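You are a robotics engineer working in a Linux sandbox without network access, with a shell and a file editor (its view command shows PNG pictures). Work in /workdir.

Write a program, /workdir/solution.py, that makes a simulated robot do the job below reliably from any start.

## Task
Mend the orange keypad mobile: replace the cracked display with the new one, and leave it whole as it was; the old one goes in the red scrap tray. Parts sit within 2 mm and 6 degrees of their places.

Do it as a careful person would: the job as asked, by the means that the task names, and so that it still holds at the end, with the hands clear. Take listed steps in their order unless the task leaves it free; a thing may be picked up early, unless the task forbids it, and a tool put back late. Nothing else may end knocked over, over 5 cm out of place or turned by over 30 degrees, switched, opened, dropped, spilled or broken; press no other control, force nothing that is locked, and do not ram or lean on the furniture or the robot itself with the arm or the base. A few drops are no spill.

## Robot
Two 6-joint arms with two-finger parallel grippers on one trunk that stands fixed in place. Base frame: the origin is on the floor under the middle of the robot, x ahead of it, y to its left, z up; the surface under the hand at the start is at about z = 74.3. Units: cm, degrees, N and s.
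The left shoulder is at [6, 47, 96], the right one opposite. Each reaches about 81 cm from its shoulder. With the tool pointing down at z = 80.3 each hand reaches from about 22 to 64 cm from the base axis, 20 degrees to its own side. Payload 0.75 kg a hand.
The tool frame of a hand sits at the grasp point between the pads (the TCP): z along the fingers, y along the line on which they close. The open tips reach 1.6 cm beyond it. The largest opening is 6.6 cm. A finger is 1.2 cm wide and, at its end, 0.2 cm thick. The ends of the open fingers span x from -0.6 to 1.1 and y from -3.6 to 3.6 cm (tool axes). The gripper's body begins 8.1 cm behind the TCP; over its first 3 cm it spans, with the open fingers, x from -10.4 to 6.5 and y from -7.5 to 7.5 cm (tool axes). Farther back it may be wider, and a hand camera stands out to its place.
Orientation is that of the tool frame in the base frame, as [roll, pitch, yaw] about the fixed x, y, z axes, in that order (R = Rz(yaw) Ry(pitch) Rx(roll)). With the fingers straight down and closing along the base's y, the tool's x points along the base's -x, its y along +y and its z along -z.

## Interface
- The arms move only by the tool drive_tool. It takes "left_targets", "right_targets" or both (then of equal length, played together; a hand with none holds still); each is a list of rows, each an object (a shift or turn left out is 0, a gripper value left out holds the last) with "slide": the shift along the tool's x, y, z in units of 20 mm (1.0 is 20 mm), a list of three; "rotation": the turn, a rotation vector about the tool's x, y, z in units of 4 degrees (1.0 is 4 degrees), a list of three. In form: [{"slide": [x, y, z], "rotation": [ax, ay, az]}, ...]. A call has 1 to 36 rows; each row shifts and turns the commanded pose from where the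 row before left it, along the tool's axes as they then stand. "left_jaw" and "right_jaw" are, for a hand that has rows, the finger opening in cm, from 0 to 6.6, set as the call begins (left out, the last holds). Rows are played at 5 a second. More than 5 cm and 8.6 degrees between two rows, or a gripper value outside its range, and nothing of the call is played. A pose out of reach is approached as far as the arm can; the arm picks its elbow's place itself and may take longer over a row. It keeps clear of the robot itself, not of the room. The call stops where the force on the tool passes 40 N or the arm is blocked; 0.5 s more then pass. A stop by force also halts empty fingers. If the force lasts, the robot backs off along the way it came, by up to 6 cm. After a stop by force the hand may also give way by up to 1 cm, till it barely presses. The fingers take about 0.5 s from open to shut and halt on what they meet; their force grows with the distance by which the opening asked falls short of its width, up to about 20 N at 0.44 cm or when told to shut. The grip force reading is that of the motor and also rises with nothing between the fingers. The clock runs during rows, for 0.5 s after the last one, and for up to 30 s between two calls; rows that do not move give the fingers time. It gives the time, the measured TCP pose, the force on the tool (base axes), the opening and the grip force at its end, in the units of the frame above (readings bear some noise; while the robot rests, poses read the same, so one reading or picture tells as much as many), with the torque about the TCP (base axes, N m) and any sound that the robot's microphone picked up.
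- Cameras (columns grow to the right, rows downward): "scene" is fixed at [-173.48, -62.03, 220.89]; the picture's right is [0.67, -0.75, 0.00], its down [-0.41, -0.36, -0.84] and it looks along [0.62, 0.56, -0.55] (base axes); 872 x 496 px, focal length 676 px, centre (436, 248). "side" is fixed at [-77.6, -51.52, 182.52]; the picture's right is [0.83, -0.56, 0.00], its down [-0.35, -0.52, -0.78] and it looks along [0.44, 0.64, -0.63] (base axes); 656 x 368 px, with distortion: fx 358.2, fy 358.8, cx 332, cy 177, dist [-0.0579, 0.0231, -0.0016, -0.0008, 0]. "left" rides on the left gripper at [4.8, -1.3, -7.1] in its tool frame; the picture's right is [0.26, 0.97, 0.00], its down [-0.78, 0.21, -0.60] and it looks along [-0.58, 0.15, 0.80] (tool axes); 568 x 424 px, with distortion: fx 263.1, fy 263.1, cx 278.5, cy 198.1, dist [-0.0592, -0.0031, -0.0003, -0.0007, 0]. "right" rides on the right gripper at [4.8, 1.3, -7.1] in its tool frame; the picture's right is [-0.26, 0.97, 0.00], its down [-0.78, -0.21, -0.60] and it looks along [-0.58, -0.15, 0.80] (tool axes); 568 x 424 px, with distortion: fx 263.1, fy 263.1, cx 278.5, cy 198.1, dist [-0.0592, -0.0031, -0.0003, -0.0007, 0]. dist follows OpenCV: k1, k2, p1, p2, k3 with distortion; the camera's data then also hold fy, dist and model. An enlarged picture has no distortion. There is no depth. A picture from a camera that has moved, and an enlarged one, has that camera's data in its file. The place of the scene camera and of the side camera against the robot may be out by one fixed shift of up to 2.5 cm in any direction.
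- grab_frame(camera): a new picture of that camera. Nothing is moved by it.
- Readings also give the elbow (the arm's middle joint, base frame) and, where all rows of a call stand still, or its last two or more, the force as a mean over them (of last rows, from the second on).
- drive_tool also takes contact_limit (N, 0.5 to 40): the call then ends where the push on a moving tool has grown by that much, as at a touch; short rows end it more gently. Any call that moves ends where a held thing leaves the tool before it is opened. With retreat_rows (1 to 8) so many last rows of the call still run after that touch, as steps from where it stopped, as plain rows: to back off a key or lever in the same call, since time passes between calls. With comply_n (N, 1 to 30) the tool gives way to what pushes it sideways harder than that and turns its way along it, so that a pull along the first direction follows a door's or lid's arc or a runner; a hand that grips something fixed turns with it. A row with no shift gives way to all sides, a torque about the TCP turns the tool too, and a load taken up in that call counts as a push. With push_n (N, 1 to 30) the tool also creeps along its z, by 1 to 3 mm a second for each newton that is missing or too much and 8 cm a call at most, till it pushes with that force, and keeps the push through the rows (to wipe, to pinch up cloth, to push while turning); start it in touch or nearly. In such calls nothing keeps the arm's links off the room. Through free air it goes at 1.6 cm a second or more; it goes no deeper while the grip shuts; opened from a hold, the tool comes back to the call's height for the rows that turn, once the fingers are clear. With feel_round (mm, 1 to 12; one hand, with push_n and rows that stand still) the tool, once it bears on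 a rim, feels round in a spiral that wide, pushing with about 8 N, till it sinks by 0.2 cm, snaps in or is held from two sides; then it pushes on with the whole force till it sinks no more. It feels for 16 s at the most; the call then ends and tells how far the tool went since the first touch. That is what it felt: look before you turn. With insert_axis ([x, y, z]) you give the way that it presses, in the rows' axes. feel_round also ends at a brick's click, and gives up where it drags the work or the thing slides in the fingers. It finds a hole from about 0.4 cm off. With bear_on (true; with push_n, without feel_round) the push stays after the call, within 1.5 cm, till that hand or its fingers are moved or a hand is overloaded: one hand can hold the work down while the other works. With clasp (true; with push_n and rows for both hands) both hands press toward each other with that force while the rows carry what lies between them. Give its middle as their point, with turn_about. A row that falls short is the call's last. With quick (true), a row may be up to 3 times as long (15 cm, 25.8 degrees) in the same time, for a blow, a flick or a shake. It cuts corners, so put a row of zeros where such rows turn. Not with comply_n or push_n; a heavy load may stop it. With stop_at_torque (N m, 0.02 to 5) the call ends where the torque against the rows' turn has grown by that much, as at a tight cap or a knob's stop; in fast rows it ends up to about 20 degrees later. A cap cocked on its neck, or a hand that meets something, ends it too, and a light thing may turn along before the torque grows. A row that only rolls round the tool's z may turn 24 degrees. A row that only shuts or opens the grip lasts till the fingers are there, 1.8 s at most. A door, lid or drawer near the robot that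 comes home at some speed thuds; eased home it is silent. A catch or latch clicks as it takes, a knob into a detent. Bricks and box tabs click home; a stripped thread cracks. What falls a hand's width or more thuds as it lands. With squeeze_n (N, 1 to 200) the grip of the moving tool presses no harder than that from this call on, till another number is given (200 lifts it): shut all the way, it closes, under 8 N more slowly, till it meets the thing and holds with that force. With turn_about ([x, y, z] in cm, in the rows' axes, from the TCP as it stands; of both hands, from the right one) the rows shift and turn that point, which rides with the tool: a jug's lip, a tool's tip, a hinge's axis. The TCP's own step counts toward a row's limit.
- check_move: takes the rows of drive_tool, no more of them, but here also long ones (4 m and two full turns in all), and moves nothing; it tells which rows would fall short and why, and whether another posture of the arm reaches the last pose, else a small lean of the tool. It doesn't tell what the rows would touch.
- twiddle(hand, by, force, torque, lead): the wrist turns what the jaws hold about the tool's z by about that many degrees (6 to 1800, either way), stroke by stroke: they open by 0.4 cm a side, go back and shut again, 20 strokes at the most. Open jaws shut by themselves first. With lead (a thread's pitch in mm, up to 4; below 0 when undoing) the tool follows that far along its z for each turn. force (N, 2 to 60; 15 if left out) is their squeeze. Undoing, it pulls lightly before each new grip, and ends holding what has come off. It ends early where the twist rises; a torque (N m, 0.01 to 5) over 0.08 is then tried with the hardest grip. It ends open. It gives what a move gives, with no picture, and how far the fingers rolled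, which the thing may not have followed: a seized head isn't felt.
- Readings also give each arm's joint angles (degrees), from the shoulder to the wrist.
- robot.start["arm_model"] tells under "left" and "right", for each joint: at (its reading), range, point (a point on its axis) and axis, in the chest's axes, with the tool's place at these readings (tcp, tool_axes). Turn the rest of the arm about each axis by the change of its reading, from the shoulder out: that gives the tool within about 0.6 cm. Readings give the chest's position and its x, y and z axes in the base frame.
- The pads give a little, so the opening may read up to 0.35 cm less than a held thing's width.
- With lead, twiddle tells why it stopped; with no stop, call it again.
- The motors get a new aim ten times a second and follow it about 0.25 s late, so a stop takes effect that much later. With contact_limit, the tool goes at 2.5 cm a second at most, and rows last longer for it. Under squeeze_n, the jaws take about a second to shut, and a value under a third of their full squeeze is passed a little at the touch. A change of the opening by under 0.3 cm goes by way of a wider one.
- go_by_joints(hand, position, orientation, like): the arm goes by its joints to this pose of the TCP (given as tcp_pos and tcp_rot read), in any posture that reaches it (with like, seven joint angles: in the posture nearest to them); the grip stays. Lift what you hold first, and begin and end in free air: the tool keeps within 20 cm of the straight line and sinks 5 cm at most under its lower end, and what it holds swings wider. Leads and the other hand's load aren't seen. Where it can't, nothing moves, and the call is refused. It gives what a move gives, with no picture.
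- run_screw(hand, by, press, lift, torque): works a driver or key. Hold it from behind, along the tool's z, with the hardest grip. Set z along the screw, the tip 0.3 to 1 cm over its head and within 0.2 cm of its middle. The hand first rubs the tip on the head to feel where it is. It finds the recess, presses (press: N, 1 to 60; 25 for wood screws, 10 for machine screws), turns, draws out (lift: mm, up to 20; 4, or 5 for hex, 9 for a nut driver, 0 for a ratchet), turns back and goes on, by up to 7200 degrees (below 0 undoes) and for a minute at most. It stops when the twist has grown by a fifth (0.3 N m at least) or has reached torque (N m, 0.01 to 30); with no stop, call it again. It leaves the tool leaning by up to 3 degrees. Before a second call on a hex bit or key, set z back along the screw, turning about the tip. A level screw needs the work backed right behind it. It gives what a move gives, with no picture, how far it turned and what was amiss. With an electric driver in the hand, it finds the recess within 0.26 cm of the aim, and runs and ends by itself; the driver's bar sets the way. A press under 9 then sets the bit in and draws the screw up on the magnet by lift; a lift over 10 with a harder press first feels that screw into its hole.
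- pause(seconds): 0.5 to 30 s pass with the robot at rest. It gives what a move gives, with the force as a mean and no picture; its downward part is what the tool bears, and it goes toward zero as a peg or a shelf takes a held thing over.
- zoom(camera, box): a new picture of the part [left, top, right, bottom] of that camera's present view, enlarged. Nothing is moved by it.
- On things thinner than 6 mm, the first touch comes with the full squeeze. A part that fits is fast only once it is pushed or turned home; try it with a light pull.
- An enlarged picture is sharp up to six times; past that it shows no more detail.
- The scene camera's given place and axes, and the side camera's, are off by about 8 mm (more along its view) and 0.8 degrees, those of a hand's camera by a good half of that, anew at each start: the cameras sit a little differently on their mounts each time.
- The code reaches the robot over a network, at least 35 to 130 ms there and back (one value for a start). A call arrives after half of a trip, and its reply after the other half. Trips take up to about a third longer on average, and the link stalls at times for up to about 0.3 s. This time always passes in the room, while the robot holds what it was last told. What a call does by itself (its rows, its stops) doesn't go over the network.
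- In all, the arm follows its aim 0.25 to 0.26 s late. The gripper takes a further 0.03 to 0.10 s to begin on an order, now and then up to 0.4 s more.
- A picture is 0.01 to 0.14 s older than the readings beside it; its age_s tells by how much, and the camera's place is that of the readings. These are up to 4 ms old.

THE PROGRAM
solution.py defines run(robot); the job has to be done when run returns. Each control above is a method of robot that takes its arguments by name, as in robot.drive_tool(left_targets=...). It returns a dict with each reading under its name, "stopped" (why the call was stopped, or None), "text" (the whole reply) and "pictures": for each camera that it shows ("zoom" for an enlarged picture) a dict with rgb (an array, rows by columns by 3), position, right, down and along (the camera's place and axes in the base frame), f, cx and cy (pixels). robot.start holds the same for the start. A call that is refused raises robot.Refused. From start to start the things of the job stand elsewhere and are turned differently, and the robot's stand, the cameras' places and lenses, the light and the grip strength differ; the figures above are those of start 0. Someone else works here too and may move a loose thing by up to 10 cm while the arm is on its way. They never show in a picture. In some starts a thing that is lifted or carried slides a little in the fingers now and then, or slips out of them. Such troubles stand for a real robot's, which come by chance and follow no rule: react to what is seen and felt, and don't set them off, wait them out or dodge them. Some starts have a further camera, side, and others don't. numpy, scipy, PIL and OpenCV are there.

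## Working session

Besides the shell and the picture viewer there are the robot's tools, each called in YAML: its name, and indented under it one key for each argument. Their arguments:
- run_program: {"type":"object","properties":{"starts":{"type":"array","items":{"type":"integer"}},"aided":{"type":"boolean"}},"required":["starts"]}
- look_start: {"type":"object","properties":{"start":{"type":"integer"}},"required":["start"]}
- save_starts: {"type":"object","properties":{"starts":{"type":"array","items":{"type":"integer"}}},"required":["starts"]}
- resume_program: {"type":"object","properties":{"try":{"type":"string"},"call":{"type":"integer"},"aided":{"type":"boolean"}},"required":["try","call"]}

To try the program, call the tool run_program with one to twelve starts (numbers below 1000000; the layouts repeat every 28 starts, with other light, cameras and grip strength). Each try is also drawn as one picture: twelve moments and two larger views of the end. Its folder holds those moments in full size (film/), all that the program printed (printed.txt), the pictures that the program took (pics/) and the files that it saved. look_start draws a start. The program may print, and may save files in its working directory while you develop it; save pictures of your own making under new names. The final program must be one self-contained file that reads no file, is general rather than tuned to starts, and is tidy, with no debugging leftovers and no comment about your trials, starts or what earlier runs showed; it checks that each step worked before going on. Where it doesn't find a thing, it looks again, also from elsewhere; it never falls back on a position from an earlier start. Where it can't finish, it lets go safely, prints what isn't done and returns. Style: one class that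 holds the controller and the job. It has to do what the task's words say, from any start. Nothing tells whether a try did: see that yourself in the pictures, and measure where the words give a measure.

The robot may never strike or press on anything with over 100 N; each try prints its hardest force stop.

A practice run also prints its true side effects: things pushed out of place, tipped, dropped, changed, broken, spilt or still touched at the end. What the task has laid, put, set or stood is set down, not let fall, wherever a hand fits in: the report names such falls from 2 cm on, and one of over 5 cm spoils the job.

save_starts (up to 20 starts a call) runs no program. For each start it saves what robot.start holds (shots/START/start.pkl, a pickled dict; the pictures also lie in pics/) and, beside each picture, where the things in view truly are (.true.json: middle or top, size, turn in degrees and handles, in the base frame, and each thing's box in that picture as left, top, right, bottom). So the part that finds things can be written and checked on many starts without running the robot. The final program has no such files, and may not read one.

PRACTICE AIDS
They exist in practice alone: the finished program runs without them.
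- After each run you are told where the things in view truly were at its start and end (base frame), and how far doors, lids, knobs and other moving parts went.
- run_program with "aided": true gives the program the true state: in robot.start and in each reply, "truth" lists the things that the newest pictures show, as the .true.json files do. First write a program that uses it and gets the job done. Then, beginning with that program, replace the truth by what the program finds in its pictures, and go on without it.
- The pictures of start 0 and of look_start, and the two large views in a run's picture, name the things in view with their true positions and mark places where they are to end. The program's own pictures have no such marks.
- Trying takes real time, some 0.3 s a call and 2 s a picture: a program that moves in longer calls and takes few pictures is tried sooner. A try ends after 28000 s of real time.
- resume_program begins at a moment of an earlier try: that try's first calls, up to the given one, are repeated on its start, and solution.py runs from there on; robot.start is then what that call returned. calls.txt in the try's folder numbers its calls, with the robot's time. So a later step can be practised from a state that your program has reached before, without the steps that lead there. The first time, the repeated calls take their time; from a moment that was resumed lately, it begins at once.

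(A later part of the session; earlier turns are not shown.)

```bash
cd /workdir && ls && wc -l src/*.py && cat src/1_base.py
```

```text
__pycache__
b.sh
build.sh
d7.pkl
dev
fing.py
fits7.pkl
lay.py
lg.sh
m.png
m2.png
mk.sh
mont.py
mv.py
off.sh
pics
plot.py
rep.py
runs
shots
sm.py
solution.py
src
start0
t.py
top.py
  635 src/1_base.py
  975 src/2_class.py
   95 src/dev.py
   50 src/off.py
   19 src/x_hold.py
    4 src/x_survey.py
 1778 total
"""Mends the keypad mobile: takes it apart, swaps the cracked display for the new one and closes it again.

Lengths are in cm, angles in degrees, poses are 4x4 matrices. The work is done in the jig's frame: its origin is the
middle of the jig's top, x points to the phone's camera end and z up. A part's origin is the middle of its foot.
"""
from types import SimpleNamespace as Record

import cv2
import numpy as np
from numpy.linalg import inv, norm
from scipy.fft import irfft2, rfft2
from scipy.spatial.transform import Rotation


# ---------------------------------------------------------------- poses

def pose(rotation=None, position=(0, 0, 0)):
    T = np.eye(4)
    T[:3, 3] = position
    if rotation is not None:
        T[:3, :3] = rotation
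    return T


def rotation_by(vector):
    return cv2.Rodrigues(np.radians(np.asarray(vector, float)))[0]


def shift(x=0.0, y=0.0, z=0.0):
    return pose(None, (x, y, z))


def turn(x=0.0, y=0.0, z=0.0):
    return pose(rotation_by((x, y, z)))


def apply(T, points):
    return np.asarray(points, float) @ np.swapaxes(T[..., :3, :3], -1, -2) + (T[..., None, :3, 3] if T.ndim > 2
                                                                              else T[:3, 3])


def twist(x):
    return pose(rotation_by(x[3:]), x[:3])


def untwist(T):
    return np.r_[T[:3, 3], np.degrees(Rotation.from_matrix(T[:3, :3]).as_rotvec())]


def gap(A, B):
    """Shift and turn from pose A to pose B, in the frame that both are given in."""
    return untwist(pose(B[:3, :3] @ A[:3, :3].T, B[:3, 3] - A[:3, 3]))


def between(A, B, share):
    step = gap(A, B) * share
    return pose(rotation_by(step[3:]) @ A[:3, :3], A[:3, 3] + step[:3])


def heading(T):
    return np.degrees(np.arctan2(T[1, 0], T[0, 0]))


def slope(T):
    return np.degrees(np.arccos(np.clip(T[2, 2], -1, 1)))


def levelled(T, z):
    return shift(T[0, 3], T[1, 3], z) @ turn(z=heading(T))


def unit(v):
    return v / np.maximum(norm(v, axis=-1, keepdims=True), 1e-9)


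# ---------------------------------------------------------------- what the things look like

# Each colour with the share by which its brightness varies.
COLOURS = {
    'mat': ((80, 130, 168), .25), 'wall': ((80, 115, 145), .4), 'metal': ((170, 165, 163), .35),
    'red': ((170, 38, 38), .3), 'orange': ((250, 125, 52), .15), 'stripe': ((205, 90, 38), .03),
    'black': ((42, 40, 42), .3), 'dark': ((80, 81, 82), .25), 'shade': ((58, 58, 60), .45),
    'grey': ((145, 145, 148), .12), 'yellow': ((250, 195, 50), .2), 'lens': ((80, 72, 62), .3),
    'white': ((215, 216, 210), .12), 'key': ((146, 149, 140), .05), 'sheet': ((145, 141, 130), .12),
    'green': ((76, 190, 98), .15), 'navy': ((45, 70, 108), .25), 'flex': ((215, 132, 50), .2),
    'gold': ((160, 122, 42), .55), 'glass': ((30, 40, 95), .5), 'cell': ((43, 97, 66), .2), 'pad': ((160, 125, 50), .3),
}
COLOUR_INDEX = {name: i for i, name in enumerate(COLOURS)}
RGB = np.array([rgb for rgb, _ in COLOURS.values()], np.float32)
SPREAD = np.array([spread for _, spread in COLOURS.values()], np.float32)


def contrast_tables():
    """For each pair of colours: the channel weights that best tell them apart, and how well they do."""
    weights, quality = np.zeros((len(RGB), len(RGB), 3), np.float32), np.zeros((len(RGB), len(RGB)))
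    for i, a in enumerate(RGB):
        for j, b in enumerate(RGB):
            if i != j:
                noise = 14 ** 2 * np.eye(3) + SPREAD[i] ** 2 * np.outer(a, a) + SPREAD[j] ** 2 * np.outer(b, b)
                w = np.linalg.solve(noise, a - b)
                quality[i, j] = np.sqrt(w @ (a - b))
                weights[i, j] = w / quality[i, j] ** 2
    return weights, quality


CONTRAST, CONTRAST_QUALITY = contrast_tables()


def block(colour, x, y, z, corner=0.05, bevel=0.0, edges='t', side=None):
    """A box. Its top (t) and bottom (b) outlines, short of its rounded corners, are looked for in pictures."""
    return Record(colour=colour, side=side or colour, lo=np.array([x[0], y[0], z[0]], float),
                  hi=np.array([x[1], y[1], z[1]], float), round=False, corner=corner, bevel=bevel, edges=edges)


def patch(colour, x, y, z, edges='t'):
    return block(colour, x, y, (z - 0.01, z + 0.003), 0.02, edges=edges)


def disc(colour, x, y, z, rx, ry=None, edges='t'):
    solid = patch(colour, (x - rx, x + rx), (y - (ry or rx), y + (ry or rx)), z, edges)
    solid.round = True
    return solid


def pair(near, far):
    return [(near, far), (-far, -near)]


def outline(solid, up, step):
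    """Points along the top or bottom outline of a solid, each with its direction."""
    middle, half = (solid.lo + solid.hi) / 2, (solid.hi - solid.lo) / 2
    middle[2] += up * (half[2] - solid.bevel)
    if solid.round:
        count = max(4, int(1.5 * np.pi * (half[0] + half[1]) / step))
        for a in np.linspace(0, 2 * np.pi, count, endpoint=False):
            yield middle + half * (np.cos(a), np.sin(a), 0), half * (-np.sin(a), np.cos(a), 0)
        return
    for axis in (0, 1):
        length = max(half[axis] - solid.corner - 0.04, 0)
        count = max(1, round(2 * length / step))
        along, across = np.eye(3)[axis], np.eye(3)[1 - axis]
        for t in ((np.arange(count) + 0.5) / count * 2 - 1) * length:
            for sign in (1, -1):
                yield middle + along * t + across * sign * (half[1 - axis] - solid.bevel), np.cross([0, 0, sign], across)


def shape(solids, step=0.2):
    edges = [(point, direction, up, solid.bevel, i) for i, solid in enumerate(solids)
             for up in (1 if face == 't' else -1 for face in solid.edges)
             for point, direction in outline(solid, up, step)]
    points, directions, ups, bevels, owners = map(np.array, zip(*edges))
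    directions = unit(directions)
    lo, hi = np.array([s.lo for s in solids]), np.array([s.hi for s in solids])
    return Record(lo=lo, hi=hi, round=np.array([s.round for s in solids]), low=lo.min(0), high=hi.max(0),
                  colour=np.array([[COLOUR_INDEX[s.colour], COLOUR_INDEX[s.side]] for s in solids]),
                  points=points, directions=directions, bevels=bevels, owners=owners,
                  outward=np.cross(directions, [0, 0, 1.0]) + ups[:, None] * [0, 0, 1.0])


def box_corners(lo, hi):
    return np.array([(x, y, z) for x in (lo[0], hi[0]) for y in (lo[1], hi[1]) for z in (lo[2], hi[2])])


def display(face, marks):
    return shape([block('white', (-2.6, 2.6), (-2.1, 2.1), (0, 0.54), edges='tb'),
                  patch(face, (-2.49, 2.49), (-1.99, 1.99), 0.55, '' if face == 'white' else 't'),
                  patch('flex', (-2.6, -0.8), (-1, 1), 0.56), patch('dark', (-1.28, -0.93), (-0.78, 0.78), 0.6)] + marks)


MAT = -2.0
JIG = shape(
    [block('mat', (-60, 60), (-60, 60), (MAT - 1, MAT), edges=''),
     block('wall', (-8.79, 8.79), (-3.79, 3.79), (MAT, -0.06), edges=''),
     block('metal', (-8.8, 8.8), (-3.8, 3.8), (-0.06, 0), 0.5), disc('yellow', -4, -3.3, 0.04, 0.39)]
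    + [block('red', x, (-2.2, 2.2), (0, 0.7), 0.1, 0.08) for x in pair(6.63, 7.59)]
    + [block('red', x, y, (0, 0.45), 0.1, 0.08) for x in pair(5.2, 6.2) for y in pair(2.7, 3.2)]
    # The phone's front shell and keypad, which stay in the jig.
    + [block('dark', (-6.6, 6.6), (-2.7, 2.7), (0.12, 0.3), 0.45, 0.08, 'b'),
       block('dark', (-6.6, -2.5), (-2.7, 2.7), (0.3, 0.9), 0.45),
       block('dark', (-2.5, 0.57), (-2.25, 2.25), (0.3, 0.9), edges=''),
       block('dark', (5.83, 6.6), (-2.7, 2.7), (0.3, 0.9), 0.45), patch('white', (-5.73, 0.3), (-2.12, 2.12), 0.9)]
    + [block('dark', (5, 6.1), y, (0.3, 0.9)) for y in pair(2.13, 2.7)]
    + [disc('key', -5.18 + 0.958 * i, y, 0.905, 0.3, 0.42) for i in range(6) for y in (-1.26, 0, 1.26)])
BOARD = shape(
    [block('navy', (-6.2, 6.2), (-2.35, 2.35), (0, 0.1)), block('metal', (0.33, 2.11), (-1.54, 1.54), (0.1, 0.42))]
    + [patch('pad', (-0.7, -0.28), (y - 0.14, y + 0.14), 0.14) for y in (-0.2, -0.7, -1.2)])
FRAME = shape(
    [block('grey', (-6.15, 6.15), y, (0.67, 1.13), 0) for y in pair(2.1, 2.7)]
    + [block('grey', x, (-2.25, 2.25), (0.67, 1.15), 0) for x in pair(5.9, 6.6)]
    + [block('grey', x, (-2.1, 2.1), (0.67, 1.15), side='shade')
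       for x in ((-5.95, -5.53), (-0.15, 0.23), (2.21, 2.6), (4.17, 4.57), (5.83, 5.95))]
    + [block('grey', x, y, (0.67, 1.15), side='shade')
       for x, half in (((-5.55, -0.1), 2.03), ((0.18, 2.25), 1.64), ((2.56, 4.2), 1.53), ((4.53, 5.87), 0.63))
       for y in pair(half, 2.12)]
    + [block('grey', x, (-2.7, 2.7), (0.57, 1.14), edges='') for x in pair(5.9, 6.45)]
    + [block('grey', (-2.45, 4.95), y, (0, 0.67), edges='b') for y in pair(2.4, 2.7)]
    + [block('grey', x, (-2.4, 2.4), (1.15, 1.42), edges='') for x in pair(6.0, 6.3)])
BATTERY = shape([block('cell', (-2.69, 2.62), (-2, 2), (0.3, 1.0), 0.1, 0.05),
                 patch('white', (1.65, 2.53), (-1.92, 1.92), 1.08)], 0.13)
SPEAKER = shape([block('dark', (-0.77, 0.77), (-1.52, 1.52), (0.3, 0.97), bevel=0.03),
                 disc('white', 0.01, 0, 1.07, 0.55, 1.17), disc('dark', 0.01, 0, 1.1, 0.35, 0.885)], 0.15)
CAMERA = shape([block('gold', (-0.585, 0.585), (-0.585, 0.585), (0.3, 0.9)),
                disc('shade', 0, 0, 1.0, 0.421), disc('glass', 0, 0, 1.02, 0.211)], 0.08)
COVER = shape(
    [block('orange', (-6.6, 6.6), (-2.7, 2.7), (0.05, 0.9), 0.45, 0.08, 'tb'), disc('lens', 5.2, 0, 0.92, 0.55)]
    + [patch('stripe', (-5.29 + 0.54 * k, -5.07 + 0.54 * k), (-1.66, 1.66), 0.91) for k in range(10)]
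    + [disc('lens', x, y, 0.9, 0.1, edges='') for x in (2.93, 3.35, 3.77) for y in np.arange(-2.5, 3) * 0.51])
TRAY_FLOOR = 0.4
TRAY = shape([block('red', (-5.4, 5.4), (-4.4, 4.4), (0, TRAY_FLOOR), edges='')]
             + [block('red', x, (-4.7, 4.7), (0, 2.4), 1.0) for x in pair(5.2, 5.75)]
             + [block('red', (-5.7, 5.7), y, (0, 2.4), 1.0) for y in pair(4.2, 4.75)], 0.3)


def kind(title, form, seat=(0, 0, 0), rim=0.0, low=0.0, width=0.0, along=(0,), others=(), symmetry=360, clicks=0):
    """A thing of the job.

    rim: how far over its seat it rests when it misses it. low: the lowest that a fingertip goes over its foot.
    width, along: the grip across it and the places along it where the fingers have room in the phone.
    others: grips (x, y, turn, width) for outside the phone. clicks: how many catches hold once it is home.
    """
    grips = [(x, 0, 0, width, True) for x in along] + [(*grip, False) for grip in others]
    return Record(title=title, shape=form, seat=shift(*seat), rim=rim, low=low, grips=grips, symmetry=symmetry,
                  clicks=clicks)


OFF_CENTRE = [(x, 0, 0, 5.4) for x in (-1.5, 1.5, -3, 3, -4.5, 4.5)]
DISPLAY = dict(seat=(3.2, 0, 0.3), rim=0.6, low=0.04, width=4.2, along=(0, -0.6, 0.5, -1.2),
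               others=[(1.2, 0, 0, 4.2)] + [(0, y, 90, 5.2) for y in (0, -1.2, 1.2)])
KINDS = {
    'cover': kind('back cover', COVER, (0, 0, 1.5), 0.25, 0.27, 5.4, others=OFF_CENTRE, clicks=2),
    'battery': kind('battery', BATTERY, (-2.82, 0, 1), 0.5, 0.56, 4.0, (0, -0.8, 0.8), [(0, 0, 90, 5.36)]),
    'speaker': kind('speaker', SPEAKER, (3.38, 0, 1), 0.5, 0.54, 3.0, others=[(0, 0, 90, 1.54)], symmetry=180),
    'camera': kind('camera module', CAMERA, (5.2, 0, 1), 0.5, 0.54, 1.2, (-0.08,), [(0, 0, 90, 1.2)], symmetry=90),
    'frame': kind('middle frame', FRAME, (0, 0, 0.33), 0.7, 0.47, 5.4, others=OFF_CENTRE, clicks=1),
    'board': kind('main board', BOARD, (0, 0, 0.9), 0.4, 0.15, 3.08, (1.2,), [(1.22, 0, 90, 1.78)]),
    'old': kind('cracked display', display('sheet', []), **DISPLAY),
    'new': kind('new display', display('white', [disc('green', 1.3, 0.1, 0.56, 0.7)]), **DISPLAY),
    'tray': kind('scrap tray', TRAY, symmetry=180),
}
STACK = ['cover', 'battery', 'speaker', 'camera', 'frame', 'board']
# What has to be out of the phone before a part can be taken out or put in, from the top down.
ABOVE = {'old': STACK, 'new': STACK, 'board': STACK[:5], 'frame': STACK[:4], 'camera': STACK[:1], 'speaker': STACK[:1],
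         'battery': STACK[:1], 'cover': [], 'tray': []}
# How far frame and cover stand over their seats till their catches hold.
PROUD = 0.17


# ---------------------------------------------------------------- pictures

def lens_of(shot):
    axes = np.array([shot['right'], shot['down'], shot['along']]).T
    return Record(f=np.array([shot['f'], shot.get('fy', shot['f'])]), c=np.array([shot['cx'], shot['cy']]) - 0.5,
                  k=np.array(shot.get('dist', [0] * 5), float), size=np.array(shot['rgb'].shape[1::-1]),
                  given=pose(Rotation.from_matrix(axes).as_matrix(), shot['position']))


def bluish(rgb):
    return (rgb[..., 2] > 1.3 * rgb[..., 0]) & (rgb[..., 1] > 1.12 * rgb[..., 0]) & (rgb[..., 2] > 45)


def picture(shot, gain=(1, 1, 1), scene=()):
    """A picture, balanced so that the mat has its known colour; by the given gain where little mat shows."""
    pic = lens_of(shot)
    rgb = shot['rgb'].astype(np.float32)
    uv = np.stack(np.meshgrid(*(np.arange(0.0, n, 6) for n in pic.size)), -1).reshape(-1, 2)
    coarse = rgb[::6, ::6].reshape(-1, 3)
    mat = coarse[bluish(coarse) & (cast(scene, rays(pic, uv))[1] <= COLOUR_INDEX['mat'])]
    pic.gain = RGB[COLOUR_INDEX['mat']] / np.median(mat, axis=0) if len(mat) > 200 else np.float32(gain)
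    pic.rgb = rgb * pic.gain
    pic.hidden = np.zeros(rgb.shape[:2], np.uint8)
    return pic


def project(lens, X):
    z = np.maximum(X[..., 2], 1e-3)
    x, y, k = X[..., 0] / z, X[..., 1] / z, lens.k
    r2 = np.minimum(x * x + y * y, 3.0)
    radial = 1 + r2 * (k[0] + r2 * k[1])
    return np.stack([x * radial + 2 * k[2] * x * y + k[3] * (r2 + 2 * x * x),
                     y * radial + 2 * k[3] * x * y + k[2] * (r2 + 2 * y * y)], -1) * lens.f + lens.c


def rays(lens, uv):
    d = np.concatenate([(uv - lens.c) / lens.f, np.ones(uv.shape[:-1] + (1,))], -1)
    for _ in range(6 if lens.k.any() else 0):
        d[..., :2] += (uv - project(lens, d)) / lens.f
    return d


def sample(image, uv):
    uv = uv.astype(np.float32)
    return cv2.remap(image, uv[..., 0], uv[..., 1], cv2.INTER_LINEAR, borderMode=cv2.BORDER_REPLICATE)


def in_view(pic, uv):
    at = np.clip(uv, 0, pic.size - 1).round().astype(int)
    return (uv > 4).all(-1) & (uv < pic.size - 5).all(-1) & (pic.hidden[at[..., 1], at[..., 0]] == 0)


def likeness(rgb, colour):
    """From 0 to 1: how well pixels match a colour (one index, or one for each pixel)."""
    mean = RGB[colour]
    length = norm(mean, axis=-1)
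    scale = (rgb * mean).sum(-1) / length ** 2
    hue_error = norm(rgb - scale[..., None] * mean, axis=-1) / (7 + 0.05 * norm(rgb, axis=-1))
    brightness_error = (scale - 1) / (SPREAD[colour] * 0.6 + 0.08 + 12 / length)
< truncated lines 341-387 >
        owner.append(np.c_[np.full(len(points), k), form.owners])
    X, direction, owner = np.vstack(X), np.vstack(direction), np.vstack(owner)
    uv = project(pic, X)
    ok = in_view(pic, uv) & (X[:, 2] > 2) & ((X[:, :2] ** 2).sum(1) < 2.4 * X[:, 2] ** 2)
    X, direction, owner, uv = X[ok], direction[ok], owner[ok], uv[ok]
    tangent = unit(project(pic, X + 0.01 * direction) - uv)
    normal = np.c_[-tangent[:, 1], tangent[:, 0]]
    flanks = (uv[:, None] + normal[:, None] * [[-1.6], [1.6]]).reshape(-1, 2)
    depth, colour, member, solid = (a.reshape(-1, 2) for a in cast(scene, rays(pic, flanks)))
    own = (member == owner[:, :1]) & (solid == owner[:, 1:]) & (np.abs(depth - X[:, 2:]) < 0.5)
    ok = own.any(1) & ~(~own & (depth < X[:, 2:] - 0.25)).any(1) & (colour.min(1) >= 0)
    ok &= CONTRAST_QUALITY[colour[:, 1], colour[:, 0]] > 1.3
    # The outline of a thing in front must not be taken for an edge that runs close beside it.
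    others = [member for k, member in enumerate(scene) if k not in moving and member[0] is not JIG]
    beside = (uv[:, None] + normal[:, None] * [[-7], [7]]).reshape(-1, 2)
    ok &= cast(others, rays(pic, beside))[0].reshape(-1, 2).min(1) > X[:, 2] - 0.8
    return Record(X=X[ok], direction=direction[ok], uv=uv[ok], normal=normal[ok], tangent=tangent[ok],
                  weights=CONTRAST[colour[ok, 1], colour[ok, 0]])


def edge_offsets(pic, edges, reach):
    """For each expected edge point: how many pixels off the edge lies, whether it was found, and its contrast."""
    steps = np.arange(-reach - 2, reach + 2.01, 0.5)
    uv = edges.uv[:, None] + edges.normal[:, None] * steps[:, None]
    profile = sum(sample(pic.rgb, uv + edges.tangent[:, None] * s) for s in (-1, 0, 1)) / 3
    profile = (profile * edges.weights[:, None]).sum(2)
    rise = (profile[:, 8:] - profile[:, :-8]) * 0.3 + (profile[:, 6:-2] - profile[:, 2:-6]) * 0.7
    steps, inner = steps[5:-5], rise[:, 1:-1]
    peak = (inner >= rise[:, :-2]) & (inner > rise[:, 2:]) & (inner > 0.16)
    score = np.where(peak, np.minimum(inner, 0.9) * np.exp(-0.7 * (steps / reach) ** 2), 0)
    best, i = score.argmax(1), np.arange(len(score))
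    a, b, c = rise[i, best], rise[i, best + 1], rise[i, best + 2]
    return steps[best] + 0.25 * (a - c) / np.minimum(a - 2 * b + c, -1e-6), score[i, best] > 0, b


def edge_jacobian(pic, edges, T):
    """Pixels along each edge's normal for 1 cm or 1 degree of the frame T."""
    lever = edges.X - T[:3, 3]
    motions = [T[:3, i] for i in range(3)] + [np.cross(T[:3, i], lever) * np.pi / 180 for i in range(3)]
    return np.stack([((project(pic, edges.X + 1e-3 * m) - edges.uv) * edges.normal).sum(1) * 1e3 for m in motions], 1)


def refine(pic, scene, moving, start, sigma, reaches=(6, 4, 2), traced=None):
    """Fits the frame with which the scene's moving members go to the picture's edges, from start and within sigma.

    The edges are those of the traced members, or of all that move.
    """
    prior = np.diag(1 / np.asarray(sigma, float) ** 2)
    fit = nothing = Record(T=start, share=0.0, count=0, covariance=inv(prior))
    for reach in reaches:
        edges = visible_edges(pic, moved(scene, moving, fit.T @ inv(start)), traced or moving)
        if len(edges.X) < 8:
            return nothing
        offsets, found, strength = edge_offsets(pic, edges, reach)
        J, so_far, x = edge_jacobian(pic, edges, fit.T), untwist(inv(start) @ fit.T), np.zeros(6)
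        for scale in (reach, reach / 2, max(reach / 4, 0.6), max(reach / 5, 0.6)):
            w = found * np.minimum(strength, 0.7) / (1 + ((offsets - J @ x) / scale) ** 2) ** 2
            information = J.T @ (J * w[:, None]) + prior
            x = np.linalg.solve(information, J.T @ (w * offsets) - prior @ so_far)
        good = found & (np.abs(offsets - J @ x) < 1.0)
        fit = Record(T=fit.T @ twist(x), share=good.mean(), count=int(good.sum()), covariance=inv(information))
    return fit


def search(pic, scene, moving, start, span, turns=(0,)):
    """The shift (up to span along the frame's x and y) and turn about its z with the most contrast on the edges."""
    edges = visible_edges(pic, scene, moving)
    if len(edges.X) < 8:
        return start
    some = np.linspace(0, len(edges.X) - 1, min(len(edges.X), 260)).astype(int)
    points, directions = apply(inv(start), edges.X[some]), edges.direction[some] @ start[:3, :3]
    scale = pic.f[0] / np.median(edges.X[:, 2])
    blur = float(np.clip(span * scale / 9, 1.2, 5.0))
    image, step = cv2.GaussianBlur(pic.rgb, (0, 0), blur * 0.6), blur * 1.2 / scale
    steps = np.arange(-np.ceil(span / step), np.ceil(span / step) + 1) * step
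    shifts = np.stack(np.meshgrid(steps, steps, [0.0]), -1).reshape(-1, 3)
    best = (-np.inf, start)
    for angle in turns:
        R = rotation_by((0, 0, angle))
        turned = points @ R.T
        uv = project(pic, apply(start, turned[None] + shifts[:, None]))
        tangent = unit(project(pic, apply(start, turned + 0.01 * directions @ R.T)) - project(pic, apply(start, turned)))
        normal = np.c_[-tangent[:, 1], tangent[:, 0]] * blur
        rise = ((sample(image, uv + normal) - sample(image, uv - normal)) * edges.weights[some]).sum(2)
        score = np.clip(rise, -0.1, 0.5).mean(1)
        if score.max() > best[0]:
            best = (score.max(), start @ pose(R, shifts[score.argmax()]))
    return best[1]


def agreement(pic, scene, k):
    """How much better the picture's colours fit the scene with member k than without it, from -1 to 1."""
    form, T = scene[k]
    box = project(pic, apply(T, box_corners(form.low, form.high)))
    lo, hi = np.clip(box.min(0), 0, pic.size), np.clip(box.max(0), 0, pic.size)
    uv = np.stack(np.meshgrid(*(np.linspace(a, b, 44) for a, b in zip(lo, hi))), -1).reshape(-1, 2)
    uv = uv[in_view(pic, uv)]
    directions = rays(pic, uv)
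    depth, colour, _, _ = cast([scene[k]], directions)
    depth_behind, behind, _, _ = cast(scene[:k] + scene[k + 1:], directions)
    shows = (colour >= 0) & (depth < depth_behind + 0.3)
    if shows.sum() < 30:
        return 0.0
    rgb = sample(pic.rgb, uv[shows][None])[0]
    return float((likeness(rgb, colour[shows]) - likeness(rgb, behind[shows])).mean())


# ---------------------------------------------------------------- maps of the bench, seen from above

CELL = 0.25
MAP_ORIGIN = np.array([-36.0, -32.0])
MAP = np.stack(np.meshgrid(np.arange(-36, 36, CELL), np.arange(-32, 28, CELL), [0.0]), -1)[:, :, 0]


def cells(points):
    """Map rows and columns of points."""
    at = np.clip(((points[..., :2] - MAP_ORIGIN) / CELL).round().astype(int), 0, np.array(MAP.shape[1::-1]) - 1)
    return at[..., 1], at[..., 0]


def disk(radius):
    return cv2.getStructuringElement(cv2.MORPH_ELLIPSE, (2 * round(radius / CELL) + 1,) * 2)


def grown(image, margin):
    return cv2.dilate(image, disk(margin))


def height_map(members):
    heights = np.full(MAP.shape[:2], MAT, np.float32)
    solids = [apply(T, box_corners(lo, hi)) for form, T in members for lo, hi in zip(form.lo, form.hi)
              if hi[2] - lo[2] > 0.05]
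    for corners in sorted(solids, key=lambda c: c[:, 2].max()):
        polygon = cv2.convexHull(((corners[:, :2] - MAP_ORIGIN) / CELL * 16).round().astype(np.int32))
        cv2.fillConvexPoly(heights, polygon, float(corners[:, 2].max()), shift=4)
    return heights


def stamp(form, angle):
    """The colour of a shape from straight above, turned by angle, on map cells round its origin (-1: none)."""
    reach = np.ceil(norm(form.high[:2]) / CELL)
    steps = np.arange(-reach, reach + 1) * CELL
    grid = np.stack(np.meshgrid(steps, steps, [500.0]), -1).reshape(-1, 3)
    from_above = shift(z=500) @ turn(x=180) @ turn(z=angle)
    return cast([(form, from_above)], grid * [1, -1, 1] / 500)[1].reshape(len(steps), -1)


def sightings(pic, view, scene, thing, levels):
    """Likely poses of a thing that is not part of the scene, best first. levels: (height, weight of each map cell)."""
    form, size = thing.shape, MAP.shape[:2]
    uv = np.stack(np.meshgrid(*(np.arange(0.5, n, 2) for n in pic.size)), -1)
    rgb = sample(pic.rgb, uv)
    explained = likeness(rgb, cast(scene, rays(pic, uv).reshape(-1, 3))[1].reshape(uv.shape[:2]))
    colours = np.unique(form.colour[:, 0])
    gains = [(likeness(rgb, c) - explained) * in_view(pic, uv) for c in colours]
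    spectra, too_wide = [], disk(form.high[:2].min() + 1)
    for z, _ in levels:
        X = apply(view, MAP + (0, 0, z + form.high[2] * 0.8))
        at = project(pic, X)
        seen = in_view(pic, at) & (X[..., 2] > 0.6 * norm(X, axis=-1))
        maps = [sample(gain, (at - 0.5) / 2) * seen for gain in gains]
        spectra.append(rfft2([m - cv2.morphologyEx(np.maximum(m, 0), cv2.MORPH_OPEN, too_wide) for m in maps]))
    found = []
    for angle in range(0, thing.symmetry, 10):
        labels = stamp(form, angle)
        masks = rfft2(np.float32([labels == c for c in colours]) / np.float32((labels >= 0).sum()), size).conj()
        for (z, weight), spectrum in zip(levels, spectra):
            score = np.float32(np.roll(irfft2((spectrum * masks).sum(0), size), len(labels) // 2, (0, 1)) * weight)
            for _ in range(2):
                row, column = np.unravel_index(score.argmax(), size)
                found.append((score[row, column], shift(*MAP[row, column, :2], z) @ turn(z=angle)))
                cv2.circle(score, (int(column), int(row)), len(labels) // 2, 0, -1)
    found.sort(key=lambda entry: -entry[0])
    best = []
    for score, T in found:
        if score > max(0.15, 0.5 * found[0][0]) and all(norm(T[:2, 3] - other[:2, 3]) > 1.5 for other in best):
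            best.append(T)
    return best[:3]


# ---------------------------------------------------------------- the arm and its hand

TIP = shift(z=1.6)
# Joints: waist, upper arm from the vertical, elbow bend, forearm roll, wrist pitch, tool roll.
FRICTION = np.array([0.18, 0.95, 0.5, 0.27, 0.33, 0.18])


def about(axis, angle):
    """Rotation matrices about the y (1) or z (2) axis, for any array of angles."""
    c, s = np.cos(np.radians(angle)), np.sin(np.radians(angle))
    i, j = (axis + 1) % 3, (axis + 2) % 3
    R = np.zeros(np.shape(angle) + (3, 3))
    R[..., axis, axis], R[..., i, i], R[..., j, j], R[..., j, i], R[..., i, j] = 1, c, c, s, -s
    return R


def forward(arm, q):
    upper = about(2, q[0]) @ about(1, q[1])
    lower = upper @ about(1, q[2])
    tool = lower @ about(2, q[3]) @ about(1, q[4]) @ about(2, q[5])
    return pose(tool, arm.shoulder + arm.links @ [upper[:, 2], lower[:, 2], tool[:, 2]])


def inverse(arm, T):
    """Joints for one tool pose or an array of them; the elbow comes out straight where it is out of reach."""
    upper, lower, hand = arm.links
    x, y, z = np.moveaxis(T[..., :3, 3] - hand * T[..., :3, 2] - arm.shoulder, -1, 0)
    bend = np.arccos(np.clip((x * x + y * y + z * z - upper ** 2 - lower ** 2) / (2 * upper * lower), -1, 1))
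    lean = np.arctan2(np.hypot(x, y), z) - np.arctan2(lower * np.sin(bend), upper + lower * np.cos(bend))
    waist = np.arctan2(y, x)
    W = np.swapaxes(about(2, np.degrees(waist)) @ about(1, np.degrees(lean + bend)), -1, -2) @ T[..., :3, :3]
    return np.degrees(np.stack([waist, lean, bend, np.arctan2(W[..., 1, 2], W[..., 0, 2]),
                                np.arccos(np.clip(W[..., 2, 2], -1, 1)), np.arctan2(W[..., 2, 1], -W[..., 2, 0])], -1))


def sag(q):
    """By how much the joints must be told to stand higher than wanted, for the arm's own weight."""
    upper, lower = np.sin(np.radians([q[1], q[1] + q[2]]))
    return np.array([0, -0.88 * upper - 0.47 * lower, -0.47 * lower, 0, -0.15, 0])


def hand_pose(direction, lean):
    """Fingers down, the camera on the side that direction names, and the tips swung toward that side by lean."""
    return turn(z=direction) @ turn(y=-lean) @ turn(x=180)


def finger_points(opening):
    return np.array([(x, side * (opening / 2 + y), -d) for d in (0, 0.6, 1.2, 2, 3, 4.5) for side in (1, -1)
                     for x in np.linspace(-0.5 - 0.35 * d, 0.5 + 0.21 * d, 3) for y in (0.1 * d, 0.21 + 0.42 * d)])


HAND_BODY = np.array([(x, y, -9.7) for x in np.linspace(-10.4, 6.5, 7) for y in np.linspace(-7.5, 7.5, 7)])


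def finger_edges(opening):
    """Points and directions along the outline of the fingers' ends, in the fingertips' frame."""
    points, directions = [], []
    for side in (1, -1):
        for a, b in (((0.49, 0, 0), (-0.49, 0, 0)), ((1.12, 1.47, -3), (0.49, 0.21, 0)),
                     ((-0.49, 0, 0), (-1.55, 0.3, -3))):
            a, b = ((np.array(p) + (0, opening / 2, 0)) * (1, side, 1) for p in (a, b))
            points += [a + (b - a) * u for u in np.linspace(0.1, 0.9, 13)]
            directions += [unit(b - a) * side] * 13
    return np.array(points), np.array(directions)


def finger_mask(pic, mount, opening):
    end = [(0.49, 0, 0), (-0.49, 0, 0), (0.49, 0.21, 0), (-0.49, 0.21, 0)]
    waist = [(1.4, 2.0, -4.2), (1.4, 0.38, -4.2), (-1.95, 0.38, -4.2), (-1.95, 2.0, -4.2)]
    root = [(x, y, z) for x, z in ((2.1, -5.6), (2.65, -6.4), (2.7, -8), (-3.3, -8)) for y in (0.66, 2.95)]
    mask = np.zeros(pic.size[::-1], np.uint8)
    for side in (1, -1):
        for hull in (end + waist, waist + root):
            X = apply(inv(mount), (np.array(hull) + (0, opening / 2, 0)) * (1, side, 1))
            X[:, 2] = np.maximum(X[:, 2], 0.8)
            cv2.fillConvexPoly(mask, cv2.convexHull(np.clip(project(pic, X), -4000, 4000).round().astype(np.int32)), 1)
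    return cv2.dilate(mask, np.ones((7, 7), np.uint8))


def fit_mount(mount, shots):
    """The camera's place against the fingertips, from (picture, opening) pairs, and the share of edges that fit."""
    mount = mount.copy()
    weights = CONTRAST[COLOUR_INDEX['mat'], COLOUR_INDEX['black']]
    for reach in (45, 25, 12, 6, 3, 3):
        rows, offsets, view = [], [], inv(mount)
        for pic, opening in shots:
            points, directions = finger_edges(opening)
            X = apply(view, points)
            uv = project(pic, X)
            tangent = unit(project(pic, X + 0.01 * directions @ view[:3, :3].T) - uv)
            edges = Record(X=X, uv=uv, tangent=tangent, normal=np.c_[-tangent[:, 1], tangent[:, 0]],
                           weights=np.tile(weights, (len(X), 1)))
            offset, found, _ = edge_offsets(pic, edges, reach)
            found &= ((uv > 3) & (uv < pic.size - 4)).all(1)
            rows.append(edge_jacobian(pic, edges, view)[found, :3])
            offsets.append(offset[found])
        J, offsets, x = np.vstack(rows), np.concatenate(offsets), np.zeros(3)
        for scale in (reach, reach / 2, reach / 4, reach / 4):
            w = 1 / (1 + ((offsets - J @ x) / scale) ** 2) ** 2
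            x = np.linalg.solve(J.T @ (J * w[:, None]) + np.eye(3), J.T @ (w * offsets))
        mount[:3, 3] -= x
    return mount, np.sum(np.abs(offsets - J @ x) < 1.2) / (len(shots) * len(X))
```

```bash
cd /workdir && sed -n 340,390p src/1_base.py
```

```text
def moved(scene, moving, motion):
    return [(form, motion @ T if k in moving else T) for k, (form, T) in enumerate(scene)]


def visible_edges(pic, scene, moving):
    """The outline points of the scene's moving members that part two colours in this view."""
    X, direction, owner = [], [], []
    for k in moving:
        form, T = scene[k]
        points, along = apply(T, form.points), form.directions @ T[:3, :3].T
        side = unit(np.cross(along, points))
        side *= np.sign((side * (form.outward @ T[:3, :3].T)).sum(1))[:, None]
        X.append(points + side * form.bevels[:, None])
        direction.append(along)
        owner.append(np.c_[np.full(len(points), k), form.owners])
    X, direction, owner = np.vstack(X), np.vstack(direction), np.vstack(owner)
    uv = project(pic, X)
    ok = in_view(pic, uv) & (X[:, 2] > 2) & ((X[:, :2] ** 2).sum(1) < 2.4 * X[:, 2] ** 2)
    X, direction, owner, uv = X[ok], direction[ok], owner[ok], uv[ok]
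    tangent = unit(project(pic, X + 0.01 * direction) - uv)
    normal = np.c_[-tangent[:, 1], tangent[:, 0]]
    flanks = (uv[:, None] + normal[:, None] * [[-1.6], [1.6]]).reshape(-1, 2)
    depth, colour, member, solid = (a.reshape(-1, 2) for a in cast(scene, rays(pic, flanks)))
    own = (member == owner[:, :1]) & (solid == owner[:, 1:]) & (np.abs(depth - X[:, 2:]) < 0.5)
    ok = own.any(1) & ~(~own & (depth < X[:, 2:] - 0.25)).any(1) & (colour.min(1) >= 0)
    ok &= CONTRAST_QUALITY[colour[:, 1], colour[:, 0]] > 1.3
    # The outline of a thing in front must not be taken for an edge that runs close beside it.
    others = [member for k, member in enumerate(scene) if k not in moving and member[0] is not JIG]
    beside = (uv[:, None] + normal[:, None] * [[-7], [7]]).reshape(-1, 2)
    ok &= cast(others, rays(pic, beside))[0].reshape(-1, 2).min(1) > X[:, 2] - 0.8
    return Record(X=X[ok], direction=direction[ok], uv=uv[ok], normal=normal[ok], tangent=tangent[ok],
                  weights=CONTRAST[colour[ok, 1], colour[ok, 0]])


def edge_offsets(pic, edges, reach):
    """For each expected edge point: how many pixels off the edge lies, whether it was found, and its contrast."""
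    steps = np.arange(-reach - 2, reach + 2.01, 0.5)
    uv = edges.uv[:, None] + edges.normal[:, None] * steps[:, None]
    profile = sum(sample(pic.rgb, uv + edges.tangent[:, None] * s) for s in (-1, 0, 1)) / 3
    profile = (profile * edges.weights[:, None]).sum(2)
    rise = (profile[:, 8:] - profile[:, :-8]) * 0.3 + (profile[:, 6:-2] - profile[:, 2:-6]) * 0.7
    steps, inner = steps[5:-5], rise[:, 1:-1]
    peak = (inner >= rise[:, :-2]) & (inner > rise[:, 2:]) & (inner > 0.16)
    score = np.where(peak, np.minimum(inner, 0.9) * np.exp(-0.7 * (steps / reach) ** 2), 0)
    best, i = score.argmax(1), np.arange(len(score))
    a, b, c = rise[i, best], rise[i, best + 1], rise[i, best + 2]
    return steps[best] + 0.25 * (a - c) / np.minimum(a - 2 * b + c, -1e-6), score[i, best] > 0, b


def edge_jacobian(pic, edges, T):
    """Pixels along each edge's normal for 1 cm or 1 degree of the frame T."""
```

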